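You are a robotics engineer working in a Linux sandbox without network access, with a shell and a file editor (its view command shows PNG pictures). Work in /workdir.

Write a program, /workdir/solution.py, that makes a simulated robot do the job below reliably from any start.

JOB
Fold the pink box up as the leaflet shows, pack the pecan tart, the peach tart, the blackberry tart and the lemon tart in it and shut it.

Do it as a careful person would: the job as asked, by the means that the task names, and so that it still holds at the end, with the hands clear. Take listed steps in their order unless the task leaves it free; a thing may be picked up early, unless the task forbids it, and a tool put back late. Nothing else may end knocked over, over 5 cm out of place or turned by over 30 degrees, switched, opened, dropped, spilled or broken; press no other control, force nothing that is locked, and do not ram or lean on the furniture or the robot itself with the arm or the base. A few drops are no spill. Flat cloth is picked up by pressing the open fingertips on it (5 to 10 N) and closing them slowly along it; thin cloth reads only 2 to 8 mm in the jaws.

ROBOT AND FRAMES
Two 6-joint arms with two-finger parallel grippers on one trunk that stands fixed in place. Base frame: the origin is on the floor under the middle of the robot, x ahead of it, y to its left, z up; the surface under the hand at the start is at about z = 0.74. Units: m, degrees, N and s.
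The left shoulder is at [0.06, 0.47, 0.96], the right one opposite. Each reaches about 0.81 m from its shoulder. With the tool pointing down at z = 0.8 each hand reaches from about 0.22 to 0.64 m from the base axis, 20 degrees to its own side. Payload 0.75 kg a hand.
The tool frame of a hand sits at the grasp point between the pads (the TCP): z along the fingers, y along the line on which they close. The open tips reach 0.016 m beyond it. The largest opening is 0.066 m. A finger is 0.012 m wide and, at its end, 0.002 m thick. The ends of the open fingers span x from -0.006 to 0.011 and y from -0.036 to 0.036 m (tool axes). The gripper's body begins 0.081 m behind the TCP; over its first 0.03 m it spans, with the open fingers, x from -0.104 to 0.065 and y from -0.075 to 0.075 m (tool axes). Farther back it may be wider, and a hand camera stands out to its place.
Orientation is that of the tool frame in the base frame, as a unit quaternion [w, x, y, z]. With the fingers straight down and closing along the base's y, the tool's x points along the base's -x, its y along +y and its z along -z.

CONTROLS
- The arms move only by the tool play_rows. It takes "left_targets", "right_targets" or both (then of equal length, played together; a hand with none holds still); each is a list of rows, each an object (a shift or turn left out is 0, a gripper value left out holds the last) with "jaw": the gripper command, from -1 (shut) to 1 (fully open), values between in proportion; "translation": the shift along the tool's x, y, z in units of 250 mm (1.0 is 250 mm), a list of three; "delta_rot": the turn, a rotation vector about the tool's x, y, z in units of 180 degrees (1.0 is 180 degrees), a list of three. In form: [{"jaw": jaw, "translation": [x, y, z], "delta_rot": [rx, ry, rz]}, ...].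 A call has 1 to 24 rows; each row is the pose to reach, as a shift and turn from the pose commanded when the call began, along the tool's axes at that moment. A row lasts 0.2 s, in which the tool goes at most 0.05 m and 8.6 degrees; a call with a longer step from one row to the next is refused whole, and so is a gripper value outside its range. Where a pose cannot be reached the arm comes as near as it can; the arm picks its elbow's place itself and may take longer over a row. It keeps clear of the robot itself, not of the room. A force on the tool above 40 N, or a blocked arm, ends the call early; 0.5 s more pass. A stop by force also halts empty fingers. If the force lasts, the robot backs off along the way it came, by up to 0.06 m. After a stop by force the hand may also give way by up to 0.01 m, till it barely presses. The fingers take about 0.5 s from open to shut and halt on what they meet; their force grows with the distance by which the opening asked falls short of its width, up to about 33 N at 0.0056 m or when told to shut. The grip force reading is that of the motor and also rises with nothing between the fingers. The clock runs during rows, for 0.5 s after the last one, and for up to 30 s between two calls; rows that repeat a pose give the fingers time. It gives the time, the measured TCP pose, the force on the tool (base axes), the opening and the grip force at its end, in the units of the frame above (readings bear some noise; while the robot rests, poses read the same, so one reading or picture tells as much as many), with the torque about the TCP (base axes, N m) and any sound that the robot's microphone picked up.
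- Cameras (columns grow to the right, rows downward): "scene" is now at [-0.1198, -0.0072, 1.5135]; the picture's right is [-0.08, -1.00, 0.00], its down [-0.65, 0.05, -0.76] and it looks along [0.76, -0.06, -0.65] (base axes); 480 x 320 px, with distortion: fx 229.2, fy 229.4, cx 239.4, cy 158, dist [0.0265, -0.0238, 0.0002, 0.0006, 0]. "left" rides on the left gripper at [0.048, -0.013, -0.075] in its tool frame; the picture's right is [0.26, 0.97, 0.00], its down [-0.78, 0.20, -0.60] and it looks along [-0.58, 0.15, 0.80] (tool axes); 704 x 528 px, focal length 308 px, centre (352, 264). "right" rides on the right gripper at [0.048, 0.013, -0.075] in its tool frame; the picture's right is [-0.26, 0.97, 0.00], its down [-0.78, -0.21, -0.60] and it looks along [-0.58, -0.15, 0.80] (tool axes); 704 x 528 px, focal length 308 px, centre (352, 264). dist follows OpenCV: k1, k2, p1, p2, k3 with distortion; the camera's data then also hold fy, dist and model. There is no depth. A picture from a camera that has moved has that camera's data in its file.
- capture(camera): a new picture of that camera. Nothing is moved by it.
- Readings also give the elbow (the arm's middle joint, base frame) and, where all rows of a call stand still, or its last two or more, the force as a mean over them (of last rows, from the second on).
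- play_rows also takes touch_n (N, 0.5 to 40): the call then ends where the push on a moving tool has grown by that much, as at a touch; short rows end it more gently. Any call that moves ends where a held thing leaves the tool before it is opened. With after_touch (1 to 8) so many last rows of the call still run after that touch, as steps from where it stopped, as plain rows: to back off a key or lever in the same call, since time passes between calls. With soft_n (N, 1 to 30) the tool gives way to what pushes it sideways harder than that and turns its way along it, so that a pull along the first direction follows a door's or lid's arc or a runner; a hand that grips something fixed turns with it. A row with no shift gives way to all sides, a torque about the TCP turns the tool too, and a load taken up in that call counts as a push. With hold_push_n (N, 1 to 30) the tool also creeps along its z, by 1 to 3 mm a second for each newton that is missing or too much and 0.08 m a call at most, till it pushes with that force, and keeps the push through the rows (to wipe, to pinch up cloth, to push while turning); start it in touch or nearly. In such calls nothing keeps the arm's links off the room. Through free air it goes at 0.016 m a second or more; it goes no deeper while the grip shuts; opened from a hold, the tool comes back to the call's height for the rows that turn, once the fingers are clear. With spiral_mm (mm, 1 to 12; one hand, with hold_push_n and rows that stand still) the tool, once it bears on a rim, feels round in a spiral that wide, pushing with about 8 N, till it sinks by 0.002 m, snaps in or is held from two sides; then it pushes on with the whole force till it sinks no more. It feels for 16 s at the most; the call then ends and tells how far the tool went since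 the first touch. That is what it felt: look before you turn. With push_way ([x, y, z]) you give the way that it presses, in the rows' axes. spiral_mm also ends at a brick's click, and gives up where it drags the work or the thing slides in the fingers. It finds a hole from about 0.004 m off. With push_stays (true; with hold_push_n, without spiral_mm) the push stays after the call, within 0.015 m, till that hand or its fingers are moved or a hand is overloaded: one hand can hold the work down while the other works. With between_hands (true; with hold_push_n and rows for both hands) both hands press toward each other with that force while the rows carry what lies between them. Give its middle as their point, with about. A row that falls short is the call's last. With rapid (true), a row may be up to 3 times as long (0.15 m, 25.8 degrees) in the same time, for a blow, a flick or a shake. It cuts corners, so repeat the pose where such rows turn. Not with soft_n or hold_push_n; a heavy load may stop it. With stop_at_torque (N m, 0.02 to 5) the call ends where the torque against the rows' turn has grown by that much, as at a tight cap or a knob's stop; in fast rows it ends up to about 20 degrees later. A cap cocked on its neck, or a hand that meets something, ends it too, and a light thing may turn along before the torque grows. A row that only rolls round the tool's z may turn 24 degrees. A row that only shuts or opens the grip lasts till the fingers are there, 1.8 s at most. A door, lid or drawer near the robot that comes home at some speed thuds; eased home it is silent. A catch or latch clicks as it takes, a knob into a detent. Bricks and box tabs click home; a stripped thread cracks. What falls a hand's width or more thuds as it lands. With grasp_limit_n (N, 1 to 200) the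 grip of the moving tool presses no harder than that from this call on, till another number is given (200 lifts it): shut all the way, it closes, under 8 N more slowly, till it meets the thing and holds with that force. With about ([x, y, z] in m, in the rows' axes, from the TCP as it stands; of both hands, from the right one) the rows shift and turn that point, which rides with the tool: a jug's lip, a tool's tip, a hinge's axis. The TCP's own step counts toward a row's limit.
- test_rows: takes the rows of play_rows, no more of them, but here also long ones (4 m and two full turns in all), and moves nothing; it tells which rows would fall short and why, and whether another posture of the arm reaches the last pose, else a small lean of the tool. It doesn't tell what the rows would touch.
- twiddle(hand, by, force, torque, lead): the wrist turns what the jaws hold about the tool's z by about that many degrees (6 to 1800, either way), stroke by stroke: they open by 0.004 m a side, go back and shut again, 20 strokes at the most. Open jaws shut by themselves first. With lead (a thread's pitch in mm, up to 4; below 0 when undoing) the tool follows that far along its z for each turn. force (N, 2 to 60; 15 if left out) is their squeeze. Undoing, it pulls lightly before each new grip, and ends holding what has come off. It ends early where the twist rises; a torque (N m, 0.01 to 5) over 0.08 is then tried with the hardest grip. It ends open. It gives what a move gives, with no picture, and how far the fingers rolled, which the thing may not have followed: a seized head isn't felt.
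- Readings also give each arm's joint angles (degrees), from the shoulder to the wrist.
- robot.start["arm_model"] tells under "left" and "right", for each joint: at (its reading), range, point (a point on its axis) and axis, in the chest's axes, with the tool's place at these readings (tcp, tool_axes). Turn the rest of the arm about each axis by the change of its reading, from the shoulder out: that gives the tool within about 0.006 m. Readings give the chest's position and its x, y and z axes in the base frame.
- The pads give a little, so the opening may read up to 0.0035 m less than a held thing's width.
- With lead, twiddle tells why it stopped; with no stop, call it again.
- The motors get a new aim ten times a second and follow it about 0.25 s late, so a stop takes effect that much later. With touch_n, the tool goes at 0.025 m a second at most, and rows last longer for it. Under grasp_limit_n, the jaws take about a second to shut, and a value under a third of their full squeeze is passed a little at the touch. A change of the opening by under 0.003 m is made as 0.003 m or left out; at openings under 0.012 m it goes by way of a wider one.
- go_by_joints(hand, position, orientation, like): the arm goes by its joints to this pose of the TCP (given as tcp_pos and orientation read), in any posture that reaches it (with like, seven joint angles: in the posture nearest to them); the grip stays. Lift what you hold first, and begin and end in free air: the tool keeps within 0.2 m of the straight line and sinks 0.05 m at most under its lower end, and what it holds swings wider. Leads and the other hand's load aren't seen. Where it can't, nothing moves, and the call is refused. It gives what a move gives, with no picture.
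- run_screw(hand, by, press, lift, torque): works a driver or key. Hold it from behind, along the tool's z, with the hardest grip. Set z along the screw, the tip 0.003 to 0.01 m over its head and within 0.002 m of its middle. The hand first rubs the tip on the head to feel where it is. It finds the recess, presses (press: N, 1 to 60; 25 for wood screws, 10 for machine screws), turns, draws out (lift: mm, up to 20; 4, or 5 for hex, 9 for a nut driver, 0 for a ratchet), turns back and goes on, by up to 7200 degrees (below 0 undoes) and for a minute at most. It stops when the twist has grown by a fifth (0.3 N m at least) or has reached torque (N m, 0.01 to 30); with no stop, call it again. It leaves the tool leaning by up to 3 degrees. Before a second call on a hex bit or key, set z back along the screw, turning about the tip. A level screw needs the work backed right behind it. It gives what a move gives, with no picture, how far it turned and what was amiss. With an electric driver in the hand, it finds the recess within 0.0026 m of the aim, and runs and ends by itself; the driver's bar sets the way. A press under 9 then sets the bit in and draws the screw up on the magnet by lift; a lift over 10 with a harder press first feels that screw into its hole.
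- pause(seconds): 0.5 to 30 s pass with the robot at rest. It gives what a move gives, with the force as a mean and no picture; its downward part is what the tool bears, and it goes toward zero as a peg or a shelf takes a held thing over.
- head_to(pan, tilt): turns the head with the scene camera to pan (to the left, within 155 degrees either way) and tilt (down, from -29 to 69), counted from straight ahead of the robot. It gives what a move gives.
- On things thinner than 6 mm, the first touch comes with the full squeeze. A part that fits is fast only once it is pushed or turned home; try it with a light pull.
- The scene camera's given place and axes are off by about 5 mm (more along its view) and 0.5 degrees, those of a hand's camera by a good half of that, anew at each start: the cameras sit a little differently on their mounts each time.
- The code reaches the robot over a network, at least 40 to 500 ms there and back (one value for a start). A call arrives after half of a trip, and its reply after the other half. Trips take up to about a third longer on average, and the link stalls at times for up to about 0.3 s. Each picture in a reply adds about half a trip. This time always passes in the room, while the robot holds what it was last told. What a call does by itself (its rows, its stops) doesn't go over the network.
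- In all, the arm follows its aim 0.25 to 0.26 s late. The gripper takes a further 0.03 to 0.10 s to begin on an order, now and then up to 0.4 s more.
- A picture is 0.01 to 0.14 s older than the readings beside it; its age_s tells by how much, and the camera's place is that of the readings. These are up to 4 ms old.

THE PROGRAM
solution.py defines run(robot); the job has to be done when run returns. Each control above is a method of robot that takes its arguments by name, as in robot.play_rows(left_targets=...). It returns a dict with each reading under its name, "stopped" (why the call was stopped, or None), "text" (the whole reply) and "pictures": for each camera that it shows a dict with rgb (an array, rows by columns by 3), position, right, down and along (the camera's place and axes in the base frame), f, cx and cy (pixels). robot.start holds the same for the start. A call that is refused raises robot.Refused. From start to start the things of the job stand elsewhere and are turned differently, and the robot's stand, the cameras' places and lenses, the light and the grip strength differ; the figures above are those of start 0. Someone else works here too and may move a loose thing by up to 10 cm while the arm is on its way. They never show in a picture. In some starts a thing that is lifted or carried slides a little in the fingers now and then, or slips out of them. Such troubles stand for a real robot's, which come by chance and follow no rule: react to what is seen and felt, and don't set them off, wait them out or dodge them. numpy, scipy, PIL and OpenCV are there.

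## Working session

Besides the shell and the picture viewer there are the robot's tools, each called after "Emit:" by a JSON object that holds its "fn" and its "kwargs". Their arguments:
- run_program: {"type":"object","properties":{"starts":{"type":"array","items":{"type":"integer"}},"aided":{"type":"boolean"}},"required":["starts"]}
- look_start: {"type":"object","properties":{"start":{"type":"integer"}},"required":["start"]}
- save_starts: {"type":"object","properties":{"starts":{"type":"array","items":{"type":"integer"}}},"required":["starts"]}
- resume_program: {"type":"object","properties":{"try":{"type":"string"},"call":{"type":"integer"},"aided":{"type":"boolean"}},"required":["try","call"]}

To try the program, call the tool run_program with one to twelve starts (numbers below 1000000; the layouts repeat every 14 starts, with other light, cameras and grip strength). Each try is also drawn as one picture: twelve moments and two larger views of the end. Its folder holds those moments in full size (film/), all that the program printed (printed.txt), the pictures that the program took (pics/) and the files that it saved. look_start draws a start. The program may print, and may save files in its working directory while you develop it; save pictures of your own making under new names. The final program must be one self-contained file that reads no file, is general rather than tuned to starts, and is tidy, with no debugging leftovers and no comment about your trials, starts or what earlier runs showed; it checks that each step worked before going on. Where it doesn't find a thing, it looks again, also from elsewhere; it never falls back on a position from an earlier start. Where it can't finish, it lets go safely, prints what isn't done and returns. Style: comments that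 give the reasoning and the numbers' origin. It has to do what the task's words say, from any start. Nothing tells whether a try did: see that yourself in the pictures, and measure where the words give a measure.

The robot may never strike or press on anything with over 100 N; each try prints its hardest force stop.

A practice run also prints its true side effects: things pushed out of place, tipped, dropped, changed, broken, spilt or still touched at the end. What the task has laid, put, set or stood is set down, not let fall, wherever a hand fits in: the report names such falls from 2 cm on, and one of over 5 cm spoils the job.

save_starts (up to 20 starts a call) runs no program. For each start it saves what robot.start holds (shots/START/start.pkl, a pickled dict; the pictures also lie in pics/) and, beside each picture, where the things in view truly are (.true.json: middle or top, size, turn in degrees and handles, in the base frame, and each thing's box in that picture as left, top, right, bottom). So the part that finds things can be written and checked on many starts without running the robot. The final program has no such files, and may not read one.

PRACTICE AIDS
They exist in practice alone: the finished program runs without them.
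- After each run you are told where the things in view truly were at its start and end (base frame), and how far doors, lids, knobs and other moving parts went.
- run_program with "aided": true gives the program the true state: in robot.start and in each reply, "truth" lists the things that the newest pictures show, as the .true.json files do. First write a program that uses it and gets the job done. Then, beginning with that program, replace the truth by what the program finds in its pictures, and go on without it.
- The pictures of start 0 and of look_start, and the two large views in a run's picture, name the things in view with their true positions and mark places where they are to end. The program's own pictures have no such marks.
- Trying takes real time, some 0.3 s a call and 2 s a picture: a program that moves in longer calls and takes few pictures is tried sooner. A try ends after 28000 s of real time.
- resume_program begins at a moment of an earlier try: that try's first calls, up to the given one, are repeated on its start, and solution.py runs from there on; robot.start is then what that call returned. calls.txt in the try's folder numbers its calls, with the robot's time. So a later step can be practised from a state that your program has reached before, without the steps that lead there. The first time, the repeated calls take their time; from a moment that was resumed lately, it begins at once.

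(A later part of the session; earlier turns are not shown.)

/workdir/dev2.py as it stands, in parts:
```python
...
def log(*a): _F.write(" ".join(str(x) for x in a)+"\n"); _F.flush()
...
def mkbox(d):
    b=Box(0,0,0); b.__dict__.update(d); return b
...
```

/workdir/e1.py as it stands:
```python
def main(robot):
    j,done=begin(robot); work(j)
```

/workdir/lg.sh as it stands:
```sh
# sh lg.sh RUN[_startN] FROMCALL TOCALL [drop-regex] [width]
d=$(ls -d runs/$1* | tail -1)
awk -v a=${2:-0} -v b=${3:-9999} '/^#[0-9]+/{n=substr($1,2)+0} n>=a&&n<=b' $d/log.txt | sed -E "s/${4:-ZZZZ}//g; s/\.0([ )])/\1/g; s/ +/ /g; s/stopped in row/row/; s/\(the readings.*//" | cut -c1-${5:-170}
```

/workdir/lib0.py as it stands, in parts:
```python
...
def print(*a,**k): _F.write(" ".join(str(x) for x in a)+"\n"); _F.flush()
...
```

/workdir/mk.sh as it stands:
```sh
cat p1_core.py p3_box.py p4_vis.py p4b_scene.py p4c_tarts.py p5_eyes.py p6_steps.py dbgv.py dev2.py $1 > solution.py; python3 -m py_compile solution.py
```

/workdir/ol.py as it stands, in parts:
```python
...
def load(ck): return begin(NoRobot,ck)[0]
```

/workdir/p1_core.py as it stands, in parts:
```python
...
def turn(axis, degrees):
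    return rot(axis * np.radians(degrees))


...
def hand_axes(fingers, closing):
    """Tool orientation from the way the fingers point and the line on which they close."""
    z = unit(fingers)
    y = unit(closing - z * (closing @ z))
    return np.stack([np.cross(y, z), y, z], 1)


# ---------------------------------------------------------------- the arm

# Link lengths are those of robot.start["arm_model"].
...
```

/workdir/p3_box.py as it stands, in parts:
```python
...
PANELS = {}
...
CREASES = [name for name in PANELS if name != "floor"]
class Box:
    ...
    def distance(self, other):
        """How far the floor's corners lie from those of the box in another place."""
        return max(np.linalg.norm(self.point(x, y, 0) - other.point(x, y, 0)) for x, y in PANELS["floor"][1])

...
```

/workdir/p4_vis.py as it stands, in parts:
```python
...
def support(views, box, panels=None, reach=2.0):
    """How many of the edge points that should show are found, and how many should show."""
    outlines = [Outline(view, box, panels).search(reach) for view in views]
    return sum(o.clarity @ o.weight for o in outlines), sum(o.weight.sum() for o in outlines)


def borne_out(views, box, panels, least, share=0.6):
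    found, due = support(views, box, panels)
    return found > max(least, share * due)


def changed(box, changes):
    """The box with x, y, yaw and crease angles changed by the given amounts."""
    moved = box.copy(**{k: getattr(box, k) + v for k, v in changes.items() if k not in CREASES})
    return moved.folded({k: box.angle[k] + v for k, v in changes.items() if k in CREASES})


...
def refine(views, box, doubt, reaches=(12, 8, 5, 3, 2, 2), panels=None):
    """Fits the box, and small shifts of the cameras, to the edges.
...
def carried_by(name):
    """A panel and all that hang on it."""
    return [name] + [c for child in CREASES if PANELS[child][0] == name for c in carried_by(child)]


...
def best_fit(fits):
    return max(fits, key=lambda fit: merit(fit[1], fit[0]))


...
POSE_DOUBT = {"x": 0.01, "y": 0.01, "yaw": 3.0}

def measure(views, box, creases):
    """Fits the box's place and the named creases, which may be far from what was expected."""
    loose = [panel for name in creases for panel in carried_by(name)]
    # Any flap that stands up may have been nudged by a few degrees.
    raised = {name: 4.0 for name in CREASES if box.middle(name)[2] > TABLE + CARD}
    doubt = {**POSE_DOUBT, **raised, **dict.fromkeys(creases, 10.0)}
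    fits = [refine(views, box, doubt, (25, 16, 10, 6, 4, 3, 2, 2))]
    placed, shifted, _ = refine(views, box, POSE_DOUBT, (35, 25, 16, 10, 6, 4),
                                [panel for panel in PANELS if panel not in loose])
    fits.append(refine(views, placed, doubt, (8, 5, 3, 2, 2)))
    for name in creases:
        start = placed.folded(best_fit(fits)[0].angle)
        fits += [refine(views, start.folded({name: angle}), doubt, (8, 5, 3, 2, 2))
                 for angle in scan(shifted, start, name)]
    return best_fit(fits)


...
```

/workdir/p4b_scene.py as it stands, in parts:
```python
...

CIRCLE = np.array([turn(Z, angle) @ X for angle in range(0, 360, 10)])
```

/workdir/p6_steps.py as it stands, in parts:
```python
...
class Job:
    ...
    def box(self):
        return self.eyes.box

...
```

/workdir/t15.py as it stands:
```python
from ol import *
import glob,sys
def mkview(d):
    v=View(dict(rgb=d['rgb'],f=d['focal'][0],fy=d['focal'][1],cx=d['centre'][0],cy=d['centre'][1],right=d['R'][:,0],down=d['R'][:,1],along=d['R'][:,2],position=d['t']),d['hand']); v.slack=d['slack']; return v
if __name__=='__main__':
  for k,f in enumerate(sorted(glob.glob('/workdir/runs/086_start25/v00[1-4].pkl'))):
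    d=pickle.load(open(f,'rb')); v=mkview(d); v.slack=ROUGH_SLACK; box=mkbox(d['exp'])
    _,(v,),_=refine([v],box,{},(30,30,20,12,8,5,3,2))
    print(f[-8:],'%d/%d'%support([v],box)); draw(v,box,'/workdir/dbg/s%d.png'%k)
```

```bash
cd /workdir; sh lg.sh 088_start49 148 168 'sd [0-9. ]+' 150 | head -14; ls runs/088_start49/v0[23]*png | head -14 | tr '\n' ' '; echo; for d in runs/08[78]_*; do echo -n "$(echo $d | cut -c10-) $(grep -c 'LOOK.*FAILED' $d/log.txt)/$(grep -c LOOK $d/log.txt); "; done; awk '/STOP/ && /40 N/{print $2,$6, "after:", last} /^#/{last=$0}' runs/088_start47/log.txt | cut -c1-130
```

```text
#150 most 153 inset 30 limit 40 L e[-4.2 3.6 -0.7] F[ 1 8 16] w14.4 (401 196 48) S+=116 S-=65 FE+=-1 BE+=-1
 anchor 153 left [ 3. -4.4 6.5]
LOOK33 FAILED (423 210.6 48.1) S+=86 sup 0/172 | true (399 190 48) S+=73
LOOK34 FAILED (423 210.6 48.1) S+=86 sup 5/260 | true (399 190 48) S+=73
LOOK35 FAILED (423 210.6 48.1) S+=86 sup 4/226 | true (399 190 48) S+=73
LOOK36 FAILED (423 210.6 48.1) S+=86 sup 21/282 | true (399 190 48) S+=73
TROUBLE #163 : the box is not as it should be @ raise_sides stand_up look
#164 state (399 190 48) S+=73 S-=64 FE+=-1 BE+=-1
LOOK37 FAILED (423 210.6 48.1) sup 0/85 | true (399 190 48) 
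LOOK38 FAILED (423 210.6 48.1) sup 25/189 | true (399 190 48) 
LOOK39 (403 187 47) sup 148/163 | true (399 190 48) 
LOOK40 (402.5 188.2 47) S+=73 S-=65 BE-=1 sup 235/242 | true (399 190 48) S+=73 S-=64 FE+=-1 BE+=-1
LOOK41 (403.2 187.6 47) S+=73 S-=64 BE+=-1 BE-=2 sup 243/253 | true (399 190 48) S+=73 S-=64 FE+=-1 BE+=-1
LOOK42 (403 187.8 47) S+=74 sup 104/114 | true (399 190 48) S+=73
runs/088_start49/v020_left.png runs/088_start49/v021_left.png runs/088_start49/v022_left.png runs/088_start49/v023_left.png runs/088_start49/v024_left.png runs/088_start49/v025_left.png runs/088_start49/v026_left.png runs/088_start49/v027_left.png runs/088_start49/v028_left.png runs/088_start49/v029_left.png runs/088_start49/v030_left.png runs/088_start49/v031_left.png runs/088_start49/v032_left.png runs/088_start49/v033_left.png 
start23 8/75; start25 5/64; start29 3/58; start31 5/60; start35 6/68; start40 4/62; start44 2/66; start50 3/60; start55 4/69; start61 4/63; start28 22/92; start30 29/97; start32 0/0; start34 28/95; start38 20/75; start43 26/95; start47 26/87; start49 30/100; 147 17 after: #137 most 153 inset 46 limit 40 L e[1.9 0.3 1.4] F[ 7 -2 18] w25.0 (405.0 202.0 -6.0) S+=145 S-=49 FE+=-22 BE+=-22
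```

```bash
cd /workdir && python3 - <<'E'
s=open('p4_vis.py').read()
s=s.replace('''def measure(views, box, creases):
    """Fits the box's place and the named creases, which may be far from what was expected."""
    loose = [panel for name in creases for panel in carried_by(name)]
''','''def fit_place(views, box, panels):
    """Fits the box's place by these panels. A place some centimetres off needs strong evidence."""
    def fit(shift):
        return refine(views, changed(box, dict(zip("xy", shift))), POSE_DOUBT, (35, 25, 16, 10, 6, 4, 3), panels)

    near = fit((0, 0))
    if borne_out(near[1], near[0], panels, 25):
        return near
    far = best_fit([fit(shift) for shift in (*0.03 * CIRCLE[::6], *0.06 * CIRCLE[::3])])
    return far if borne_out(far[1], far[0], panels, 80, 0.75) else near


def measure(views, box, creases):
    """Fits the box's place and the named creases, which may be far from what was expected."""
    loose = [panel for name in creases for panel in carried_by(name)]
''')
s=s.replace('''    placed, shifted, _ = refine(views, box, POSE_DOUBT, (35, 25, 16, 10, 6, 4),
                                [panel for panel in PANELS if panel not in loose])
''','''    placed, shifted, _ = fit_place(views, box, [panel for panel in PANELS if panel not in loose])
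''')
open('p4_vis.py','w').write(s)
s=open('p4b_scene.py').read()
s=s.replace('''

CIRCLE = np.array([turn(Z, angle) @ X for angle in range(0, 360, 10)])
''','')
open('p4b_scene.py','w').write(s)
s=open('p1_core.py').read()
s=s.replace('''    return np.stack([np.cross(y, z), y, z], 1)
''','''    return np.stack([np.cross(y, z), y, z], 1)


CIRCLE = np.array([turn(Z, angle) @ X for angle in range(0, 360, 10)])
''')
open('p1_core.py','w').write(s)
E
tail -3 p4b_scene.py | cut -c1-60; sh mk.sh e1.py; cat > t17.py <<'E'
from t15 import *
import re,time
from multiprocessing import Pool
def one(a):
    d,n=a; f='%s/v%03d.pkl'%(d,n); x=pickle.load(open(f,'rb')); v=mkview(x); box=mkbox(x['exp']); tb=mkbox(x['truth']); t=time.time()
    cre=[c for c in CREASES if abs(box.angle[c]-tb.angle[c])>8][:2]
    b,vs,_=measure([v],box,cre); ok=borne_out(vs,b,None,25)
    return d[-7:],n,ok,round(box.distance(tb)*1000),round(b.distance(tb)*1000),'%d/%d'%support(vs,b),time.time()-t
jobs=[(d,int(m)) for d in sorted(glob.glob('/workdir/runs/08[78]_*')) for m in re.findall(r'LOOK(\d+) FAILED',open(d+'/log.txt').read())]
with Pool(6) as p: R=p.map(one,jobs)
print(len(R),'ok',sum(r[2] for r in R),'time',np.mean([r[-1] for r in R]))
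print('false:',[r[:-1] for r in R if r[2] and r[4]>12])
for lo,hi in((0,15),(15,45),(45,75),(75,300)): print(lo,hi,sum(r[2] for r in R if lo<=r[3]<hi),'/',sum(1 for r in R if lo<=r[3]<hi))
E
nproc; python3 t17.py
```

```text
    warmth = np.log((view.smooth[..., 0] + 12) / (view.smoot
    score, x, y, yaw = best_match(from_above(view, warmth, 0
    return vec(x, y, TABLE), turn(Z, yaw), score
2
225 ok 153 time 1.8415078417460125
false: [('start23', 37, np.True_, 13, 22, '113/178')]
0 15 75 / 95
15 45 11 / 22
45 75 19 / 27
75 300 48 / 81
```

```bash
cd /workdir; ls; cat mk.sh; cat e1.py; wc -l p*.py solution.py
```

```text
L.py
__pycache__
cal.pkl
dbg
dbgv.py
dev1.py
dev2.py
dry.py
e1.py
e2.py
e3.py
e4.py
fin.py
kin0.py
klib.py
lg.sh
lib0.py
mk.sh
mont.py
off.py
ol.py
old
p0_head.py
p1_core.py
p3_box.py
p4_vis.py
p4b_scene.py
p4c_tarts.py
p5_eyes.py
p6_steps.py
p7_run.py
pics
pl.py
rect.py
runs
sc.py
shots
sm.sh
solution.py
start0
t1.py
t10.py
t11.py
t12.py
t13.py
t14.py
t15.py
t16.py
t17.py
t2.py
t3.py
t4.py
t5.py
t6.py
t7.py
t8.py
t9.py
t9b.py
vis0.py
cat p1_core.py p3_box.py p4_vis.py p4b_scene.py p4c_tarts.py p5_eyes.py p6_steps.py dbgv.py dev2.py $1 > solution.py; python3 -m py_compile solution.py
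def main(robot):
    j,done=begin(robot); work(j)
     9 p0_head.py
   435 p1_core.py
   106 p3_box.py
   334 p4_vis.py
   112 p4b_scene.py
    61 p4c_tarts.py
   266 p5_eyes.py
   796 p6_steps.py
    14 p7_run.py
    18 pl.py
  2226 solution.py
  4377 total
```

```bash
cd /workdir; sh mk.sh e1.py; cat p0_head.py p1_core.py
```

```text
"""Folds the pink box in the leaflet's order, packs the four tarts in it and shuts it.

The scene camera finds the flat blank, the leaflet and the baking sheet. The blank's known outline
then serves to calibrate both arms, and from there on the hands' cameras measure the box's place and
its creases before and after each fold. Creases spring back, so each is bent past its goal until it
rests there. A step that fails is taken again from what the cameras then show.

Lengths are in m unless marked, angles in degrees (joints: rad), forces in N.
"""
import copy
import re
from contextlib import suppress
from itertools import product

import cv2
import numpy as np
from scipy.ndimage import map_coordinates
from scipy.optimize import least_squares
from scipy.spatial.transform import Rotation

MM = 0.001
TABLE = 0.74
X, Y, Z = np.eye(3)


class Trouble(Exception):
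    """A step did not come off; the caller looks again and retries or gives up."""


class Moved(Trouble):
    """The box is not where a step was planned for; it has been measured again."""


class Stopped(Trouble):
    """The robot ended a move early: too much force, or the held thing left the fingers."""


# ---------------------------------------------------------------- geometry

def vec(*values):
    return np.array(values, float)


def unit(v):
    return v / np.linalg.norm(v)


def sin(degrees):
    return np.sin(np.radians(degrees))


def cos(degrees):
    return np.cos(np.radians(degrees))


def rot(rotvec):
    return cv2.Rodrigues(np.array(rotvec, float))[0]


def turn(axis, degrees):
    return rot(axis * np.radians(degrees))


def rotvec(R):
    return Rotation.from_matrix(R).as_rotvec()


def wrap(degrees):
    return (degrees + 180) % 360 - 180


def hand_axes(fingers, closing):
    """Tool orientation from the way the fingers point and the line on which they close."""
    z = unit(fingers)
    y = unit(closing - z * (closing @ z))
    return np.stack([np.cross(y, z), y, z], 1)


CIRCLE = np.array([turn(Z, angle) @ X for angle in range(0, 360, 10)])


# ---------------------------------------------------------------- the arm

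# Link lengths are those of robot.start["arm_model"].
UPPER_ARM = vec(0.06, 0, 0.3)
FOREARM = 0.3
WRIST_TO_TCP = 0.1997
JOINTS = [0, 1, 3, 4, 5, 6]                    # the third of the seven readings is a dummy
Q_LOW = np.radians([-175, -104, 2, -175, -105, -175])
Q_HIGH = np.radians([175, 70, 178, 175, 126, 175])
# The joints are springs with dry friction, measured by coming to postures from both sides:
# each stops short of its command by BAND (rad, more under load) and hangs by SAG per N m of
# the links' weight. STIFFNESS (N m/rad) turns a wanted push into an overshoot of the command.
BAND = np.radians([0.16, 0.2, 0.15, 0.16, 0.19, 0.15])
BAND_PER_LOAD = np.radians([0, 0.082, 0.07, 0, 0, 0])
SAG = np.radians([0, 0.145, 0.135, 0.5, 0.3, 0])
STIFFNESS = vec(66, 280, 280, 20, 60, 20)
OPENING = 0.066
TIP = vec(0.0034, 0, 0.0167)                   # midway between the fingertips, from the TCP
TIP_HALF = 0.005                               # half the width of a fingertip


# The hand's rail, its two cameras and the wrist, from the tip (mm): x range, half width, z range.
BLOCKS = [((-28, 22), 75, (-132, -98)), ((-107, -63), 22, (-172, -112)),
          ((42, 62), 24, (-107, -87)), ((-35, 35), 40, (-240, -150))]
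HAND_BODY = MM * np.array([(x, y, z) for xs, side, zs in BLOCKS for x in xs
                           for y in np.linspace(-side, side, 2 + side // 25) for z in zs])


def finger_points(width, heights=(0, 0.02, 0.045, 0.07)):
    """Corners of the fingers, which widen by 0.3 a side and thicken by 0.36 per unit from the tip."""
    return np.array([(x * (TIP_HALF + 0.3 * h), y * (width / 2 + t), -h)
                     for h in heights for t in (0.07 * h, 0.002 + 0.36 * h) for x in (-1, 1) for y in (-1, 1)])


def hand_room(points, p, R, width=None):
    """How far the points are from the hand's body, and from its fingers if their opening is given."""
    x, y, z = ((points - p) @ R).T / MM
    gaps = [[x0 - x, x - x1, abs(y) - side, z0 - z, z - z1] for (x0, x1), side, (z0, z1) in BLOCKS]
    if width is not None:
        gaps.append([abs(x) - TIP_HALF / MM + 0.3 * z, abs(y) - width / 2 / MM - 2 + 0.36 * z, z, z, -100 - z])
    return MM * np.max(gaps, axis=1).min(initial=1000)


def _about_y(a):
    return np.array([[np.cos(a), 0, np.sin(a)], [0, 1, 0], [-np.sin(a), 0, np.cos(a)]])


def _about_z(a):
    return np.array([[np.cos(a), -np.sin(a), 0], [np.sin(a), np.cos(a), 0], [0, 0, 1]])


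class Arm:
    """Kinematics of one arm and what it was last told. Poses are those of the fingertips."""

    def __init__(self, name):
        self.name = name
        self.sign = -1.0 if name == "left" else 1.0
        self.shoulder = vec(0.06, -0.47 * self.sign, 0.96)
        self.zero = np.zeros(6)                # true joint angles less their readings
        self.trim = np.zeros(6)                # what settling has added to the command
        self.way = np.zeros(6)                 # -1 or 1: the way each joint last went
        self.q = None                          # true joint angles aimed at
        self.sent = None                       # TCP pose last commanded
        self.adrift = True                     # that pose is known to some millimetres only
        self.width = OPENING
        self.push = np.zeros(3)

    def chain(self, q):
        """Tip position, orientation, and each joint's axis and a point on it."""
        waist = _about_z(self.sign * q[0])
        upper = waist @ _about_y(q[1])
        fore = upper @ _about_y(q[2])
        rolled = fore @ _about_z(self.sign * q[3])
        R = rolled @ _about_y(q[4]) @ _about_z(self.sign * q[5])
        elbow = self.shoulder + upper @ UPPER_ARM
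        wrist = elbow + fore[:, 2] * FOREARM
        axes = [self.sign * Z, waist[:, 1], waist[:, 1], self.sign * fore[:, 2], rolled[:, 1],
                self.sign * R[:, 2]]
        points = [self.shoulder, self.shoulder, elbow, wrist, wrist, wrist]
        return wrist + R @ (TIP + WRIST_TO_TCP * Z), R, np.array(axes), np.array(points)

    def fk(self, q):
        return self.chain(q)[:2]

    def place_wrist(self, wrist):
        """The first three joint angles, elbow up; None when out of reach."""
        w = wrist - self.shoulder
        upper = np.linalg.norm(UPPER_ARM)
        c = (w @ w - upper ** 2 - FOREARM ** 2) / (2 * upper * FOREARM)
        if c > 0.9999:
            return None
        bend, crook = np.arccos(c), np.arctan2(UPPER_ARM[0], UPPER_ARM[2])
        pitch = (np.arctan2(np.hypot(w[0], w[1]), w[2]) - crook
                 - np.arctan2(FOREARM * np.sin(bend), upper + FOREARM * np.cos(bend)))
        return vec(self.sign * np.arctan2(w[1], w[0]), pitch, bend + crook)

    def ik(self, p, R):
        """Joint angles with the wrist bent downward; None when out of reach."""
        q = self.place_wrist(p - R @ (TIP + WRIST_TO_TCP * Z))
        if q is None:
            return None
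        M = (_about_z(self.sign * q[0]) @ _about_y(q[1] + q[2])).T @ R
        return np.r_[q, self.sign * np.arctan2(M[1, 2], M[0, 2]), np.arccos(np.clip(M[2, 2], -1, 1)),
                     self.sign * np.arctan2(M[2, 1], -M[2, 0])]

    def pose(self):
        return self.fk(self.q)

    def command(self, q, push):
        """The TCP pose to ask for so that the arm comes to rest at q, pushing with push."""
        self.way = np.clip(self.way + (q - self.q) / np.radians(0.1), -1, 1)
        self.q, self.push = q, push
        p, R, axes, points = self.chain(q)
        links = ((0.8, points[1:3].mean(0), 2), (0.75, points[2:4].mean(0), 3), (0.9, points[3] + 0.09 * R[:, 2], 6))
        load = sum(-9.81 * mass * np.cross(axes, centre - points)[:, 2] * (np.arange(6) < joints)
                   for mass, centre, joints in links)
        effort = np.cross(axes, p - points) @ push
        lead = self.way * (BAND + BAND_PER_LOAD * abs(effort - load)) - SAG * load + effort / STIFFNESS + self.trim
        p, R = self.fk(q - self.zero + lead)
        return p - R @ TIP, R

    def outline(self, q):
        """Points that stand for the hand and the forearm in checks of clearance."""
        p, R, _, points = self.chain(q)
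        return np.vstack([p + HAND_BODY @ R.T, p, p - 0.05 * R[:, 2], np.linspace(points[2], points[3], 5)])


class Way:
    """A waypoint: tip position, orientation, jaw opening and push; None keeps the last value."""

    def __init__(self, p=None, R=None, width=None, push=None):
        self.p, self.R, self.width, self.push = p, R, width, push


class Rig:
    """Moves the arms. All poses are true ones in the base frame."""

    def __init__(self, robot):
        self.robot = robot
        self.reply = robot.start
        self.clicks = 0
        self.left, self.right = self.arms = Arm("left"), Arm("right")
        self.room = lambda points: 1.0          # how far points are from the leaflet
        self.things = lambda: np.zeros((0, 3))  # points of all that stands on the table
        for arm in self.arms:
            self.resync(arm)

    def other(self, arm):
        return self.right if arm is self.left else self.left

    def read_tcp(self, arm):
        w, x, y, z = self.reply[arm.name + "_orientation"]
        return np.array(self.reply[arm.name + "_tcp_pos"]), Rotation.from_quat([x, y, z, w]).as_matrix()

    def read_joints(self, arm):
        """From the pose, which is given more finely than the joint angles are."""
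        p, R = self.read_tcp(arm)
        q = arm.ik(p + R @ TIP, R)
        return np.radians(self.reply[arm.name + "_joint angles"])[JOINTS] if q is None else q

    def where(self, arm):
        return arm.fk(self.read_joints(arm) + arm.zero)

    def gap(self, arm):
        return self.reply[arm.name + "_width"]

    def force(self, arm):
        return np.linalg.norm(self.reply[arm.name + "_ft_force"])

    def resync(self, arm, moving=False):
        """After a stop the measured pose is the commanded one.

        A hand that moved then sags by up to 10 mm before it is read, unless something bears it.
        """
        arm.q, arm.way, arm.adrift = self.read_joints(arm) + arm.zero, np.zeros(6), True
        p, R = self.read_tcp(arm)
        borne = arm.command(arm.q, -self.reply[arm.name + "_ft_force"][2] * Z)[0] - p
        sag = arm.command(arm.q, np.zeros(3))[0] - p
        arm.sent = p + moving * sag * np.clip(borne[2] / sag[2], 0, min(1, 0.01 / np.linalg.norm(sag))), R

    def call(self, control, **arguments):
        try:
            self.reply = control(**arguments)
        except self.robot.Refused as refusal:
            for arm in self.arms:
                self.resync(arm)
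            raise Trouble("a move was refused: %s" % refusal) from refusal

    def anchor(self, arm):
        """Rows are relative, so fix the commanded pose by an absolute move where the arm stands."""
        p, R = arm.command(arm.q, np.zeros(3))
        x, y, z, w = Rotation.from_matrix(R).as_quat()
        like = np.insert(np.degrees(arm.q - arm.zero), 2, 0)
        self.call(self.robot.go_by_joints, hand=arm.name, position=list(p), orientation=[w, x, y, z], like=list(like))
        arm.sent, arm.adrift = (p, R), False

    # -- planning

    def margin(self, arm, poses, other=None, things=None):
        """The least room that the poses leave, in degrees at the joints and in mm round the hand."""
        worst, last = np.inf, None
        things = self.things() if things is None else things
        for p, R in poses:
            q = arm.ik(p, R)
            if q is None or (last is not None and abs(q - last)[[3, 5]].max() > 2.5):
                return -np.inf
            last = q
            read = q - arm.zero
            points = arm.outline(q)
            # The robot's own plate ends at x = 0.18 and its top is at z = 0.83.
            plate = np.maximum(points[:, 0] - 0.19, points[:, 2] - 0.86)
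            room = min(plate.min(), self.room(points), points[:len(HAND_BODY), 2].min() - TABLE,
                       hand_room(things, p, R))
            if other is not None:
                room = min(room, np.linalg.norm(points[:, None] - other[None], axis=2).min() - 0.035)
            # A shoulder degree is worth about three of the others; a wrist under 15 degrees is near singular.
            worst = min(worst, room / MM, np.degrees(min((read - Q_LOW).min(), 3 * (Q_HIGH - read)[1],
                                                         (Q_HIGH - read).min(), read[4] - 0.2, read[2] - 0.45)))
        return worst

    def choose(self, options, other=None, things=None, enough=12):
        """Of (cost, arm, poses, result) options the cheapest with room enough, else the roomiest."""
        best, best_score = None, -np.inf
        things = self.things() if things is None else things
        for cost, arm, poses, result in sorted(options, key=lambda option: option[0]):
            if enough - cost <= best_score:
                break
            room = self.margin(arm, poses, other, things)
            if room > 0 and min(room, enough) - cost > best_score:
                best, best_score = result, min(room, enough) - cost
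        if best is None:
            raise Trouble("no way to reach the work")
        return best

    # -- moving

    def steps(self, arm, ways, step, turn_step):
        """The waypoints cut into rows of (joint angles, opening, push)."""
        p0, R0 = arm.pose()
        width0, push0, rows = arm.width, arm.push, []
        for way in ways:
            p, R, width, push = (old if new is None else new for old, new in
                                 zip((p0, R0, width0, push0), (way.p, way.R, way.width, way.push)))
            spin = rotvec(R0.T @ R)
            count = 1 + int(max(np.linalg.norm(p - p0) / step, np.degrees(np.linalg.norm(spin)) / turn_step,
                                np.linalg.norm(push - push0) / 6) - 1e-6)
            for f in np.arange(1, count + 1) / count:
                q = arm.ik(p0 + f * (p - p0), R0 @ rot(f * spin))
                if q is None:
                    raise Trouble("a move leads out of reach")
                rows.append((q, width0 + f * (width - width0) if width * width0 else width,
                             push0 + f * (push - push0)))
            p0, R0, width0, push0 = p, R, width, push
        return rows

    @staticmethod
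    def split(tracks):
        """Cuts rows that would step farther than a row may (0.05 m, 8.6 degrees)."""
        last = {arm: arm.sent for arm in tracks}
        result = {arm: [] for arm in tracks}
        for row in zip(*tracks.values()):
            moves = [(arm, p - last[arm][0], rotvec(last[arm][1].T @ R), width)
                     for arm, (p, R, width) in zip(tracks, row)]
            count = 1 + int(max(max(np.linalg.norm(shift) / 0.047, np.linalg.norm(spin) / 0.143)
                                for _, shift, spin, _ in moves))
            for arm, shift, spin, width in moves:
                p0, R0 = last[arm]
                result[arm] += [(p0 + f * shift, R0 @ rot(f * spin), width)
                                for f in np.arange(1, count + 1) / count]
                last[arm] = result[arm][-1][:2]
        return result

    def play(self, plans, carrying=False, **options):
        """Plays rows of (joint angles, opening, push) for one arm or both."""
        count = max(len(rows) for rows in plans.values())
        tracks = {}
        for arm, rows in plans.items():
            tracks[arm] = [(*arm.command(q, push), width)
                           for q, width, push in rows + rows[-1:] * (count - len(rows))]
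            arm.width = rows[-1][1]
        while all(tracks.values()):
            tracks, targets = self.split(tracks), {}
            for arm, track in tracks.items():
                p0, R0 = arm.sent
                targets[arm.name + "_targets"] = [
                    {"translation": list(R0.T @ (p - p0) / 0.25), "delta_rot": list(rotvec(R0.T @ R) / np.pi),
                     "jaw": float(2 * width / OPENING - 1)} for p, R, width in track[:24]]
                arm.sent = track[:24][-1][:2]
            self.call(self.robot.play_rows, **targets, **options)
            self.clicks += "".join(re.findall(r"heard:.*", self.reply["text"])).count("click")
            done, reason = 24, self.reply["stopped"]
            for arm in tracks:
                # A row that falls short sets the commanded pose back to where the hand got.
                if arm.name + " hand out of reach" in self.reply["text"]:
                    arm.sent, arm.adrift = self.read_tcp(arm), True
            if reason:
                aims = {arm: (arm.q, arm.way, arm.push, arm.sent) for arm in self.arms}
                for arm in self.arms:
                    self.resync(arm, arm in tracks)
                # While folding, the robot takes card that slides off a pad for a load that was lost.
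                row = re.search(r"row (\d+).*left the tool", reason)
                if carrying or not row:
                    raise Stopped("the arm was stopped: %s" % reason)
                done, count = max(int(row.group(1)) - 1, 1), len(next(iter(tracks.values())))
                for arm, (arm.q, arm.way, arm.push, sent) in aims.items():
                    tracks.setdefault(arm, [(*sent, arm.width)] * count)
            tracks = {arm: track[done:] for arm, track in tracks.items()}

    def move(self, arm, *ways, step=0.02, turn_step=5, **options):
        self.play({arm: self.steps(arm, ways, step, turn_step)}, **options)

    def travel(self, arm, p, R, width=None, height=0.075, **options):
        """To a pose in free air: over all things on the table, with no part of the hand under height."""
        goal = arm.ik(p, R)
        if goal is None:
            raise Trouble("a pose is out of reach")
        if arm.adrift:
            self.anchor(arm)
        shares, things = np.linspace(0, 1, 121), self.things()
        wrists = np.linspace(*[arm.chain(q)[3][3] for q in (arm.q, goal)], len(shares))
        hands = np.linspace(arm.q[3:], goal[3:], len(shares))
        needs = []
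        for wrist, hand in zip(wrists, hands):
            points = arm.outline(np.r_[arm.place_wrist(wrist), hand])
            over = np.linalg.norm(points[:, None, :2] - things[:, :2], axis=2) < 0.05
            needs.append(max(TABLE + height - points[:, 2].min(),
                             (over * (things[:, 2] + 0.015 - points[:, 2:])).max(initial=0)))
        # Rise ahead of need, and steeply at both ends. A raised wrist is drawn in to stay within reach.
        lifts = np.minimum((needs - abs(shares[:, None] - shares)).max(1), 3 * np.minimum(shares, 1 - shares))
        path = []
        for wrist, hand, lift in zip(wrists - arm.shoulder, hands, lifts):
            reach = max(np.linalg.norm(wrist), 0.58)
            wrist = wrist + lift * Z
            path.append(np.r_[arm.place_wrist(arm.shoulder + wrist * min(1, reach / np.linalg.norm(wrist))), hand])
        poses = [arm.fk(q) for q in path]
        length = np.r_[0, np.cumsum([max(np.linalg.norm(b[0] - a[0]) / 0.03,
                                         np.linalg.norm(rotvec(a[1].T @ b[1])) / 0.095, 1e-6)
                                     for a, b in zip(poses, poses[1:])])]
        marks = np.linspace(0, length[-1], int(length[-1]) + 2)[1:]
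        path = np.array(path)
        width = arm.width if width is None else width
        arm.trim = np.zeros(6)
        self.play({arm: [(vec(*(np.interp(m, length, column) for column in path.T)), width, np.zeros(3))
                         for m in marks]}, **options)
        if arm.adrift or np.linalg.norm(self.where(arm)[0] - p) > 0.012:
            self.anchor(arm)

    def settle(self, arm, **options):
        """Works off what friction has left of the last move."""
        for _ in range(2):
            if np.linalg.norm(self.where(arm)[0] - arm.pose()[0]) < 0.0015:
                return
            miss = np.clip(arm.q - arm.zero - self.read_joints(arm), -0.01, 0.01)
            off = abs(miss) > np.radians(0.08)
            arm.trim = arm.trim + 0.7 * miss * off
            arm.way = np.where(off, np.sign(miss), arm.way)
            self.move(arm, Way(), Way(), **options)

    def park(self, arm):
        """High over its own side of the table, out of the other arm's and the scene camera's way."""
        p = vec(0.33, -0.44 * arm.sign, 0.98)
        if np.linalg.norm(arm.pose()[0] - p) > 0.01:
            self.travel(arm, p, hand_axes(-Z, Y), OPENING, height=0.12)
```

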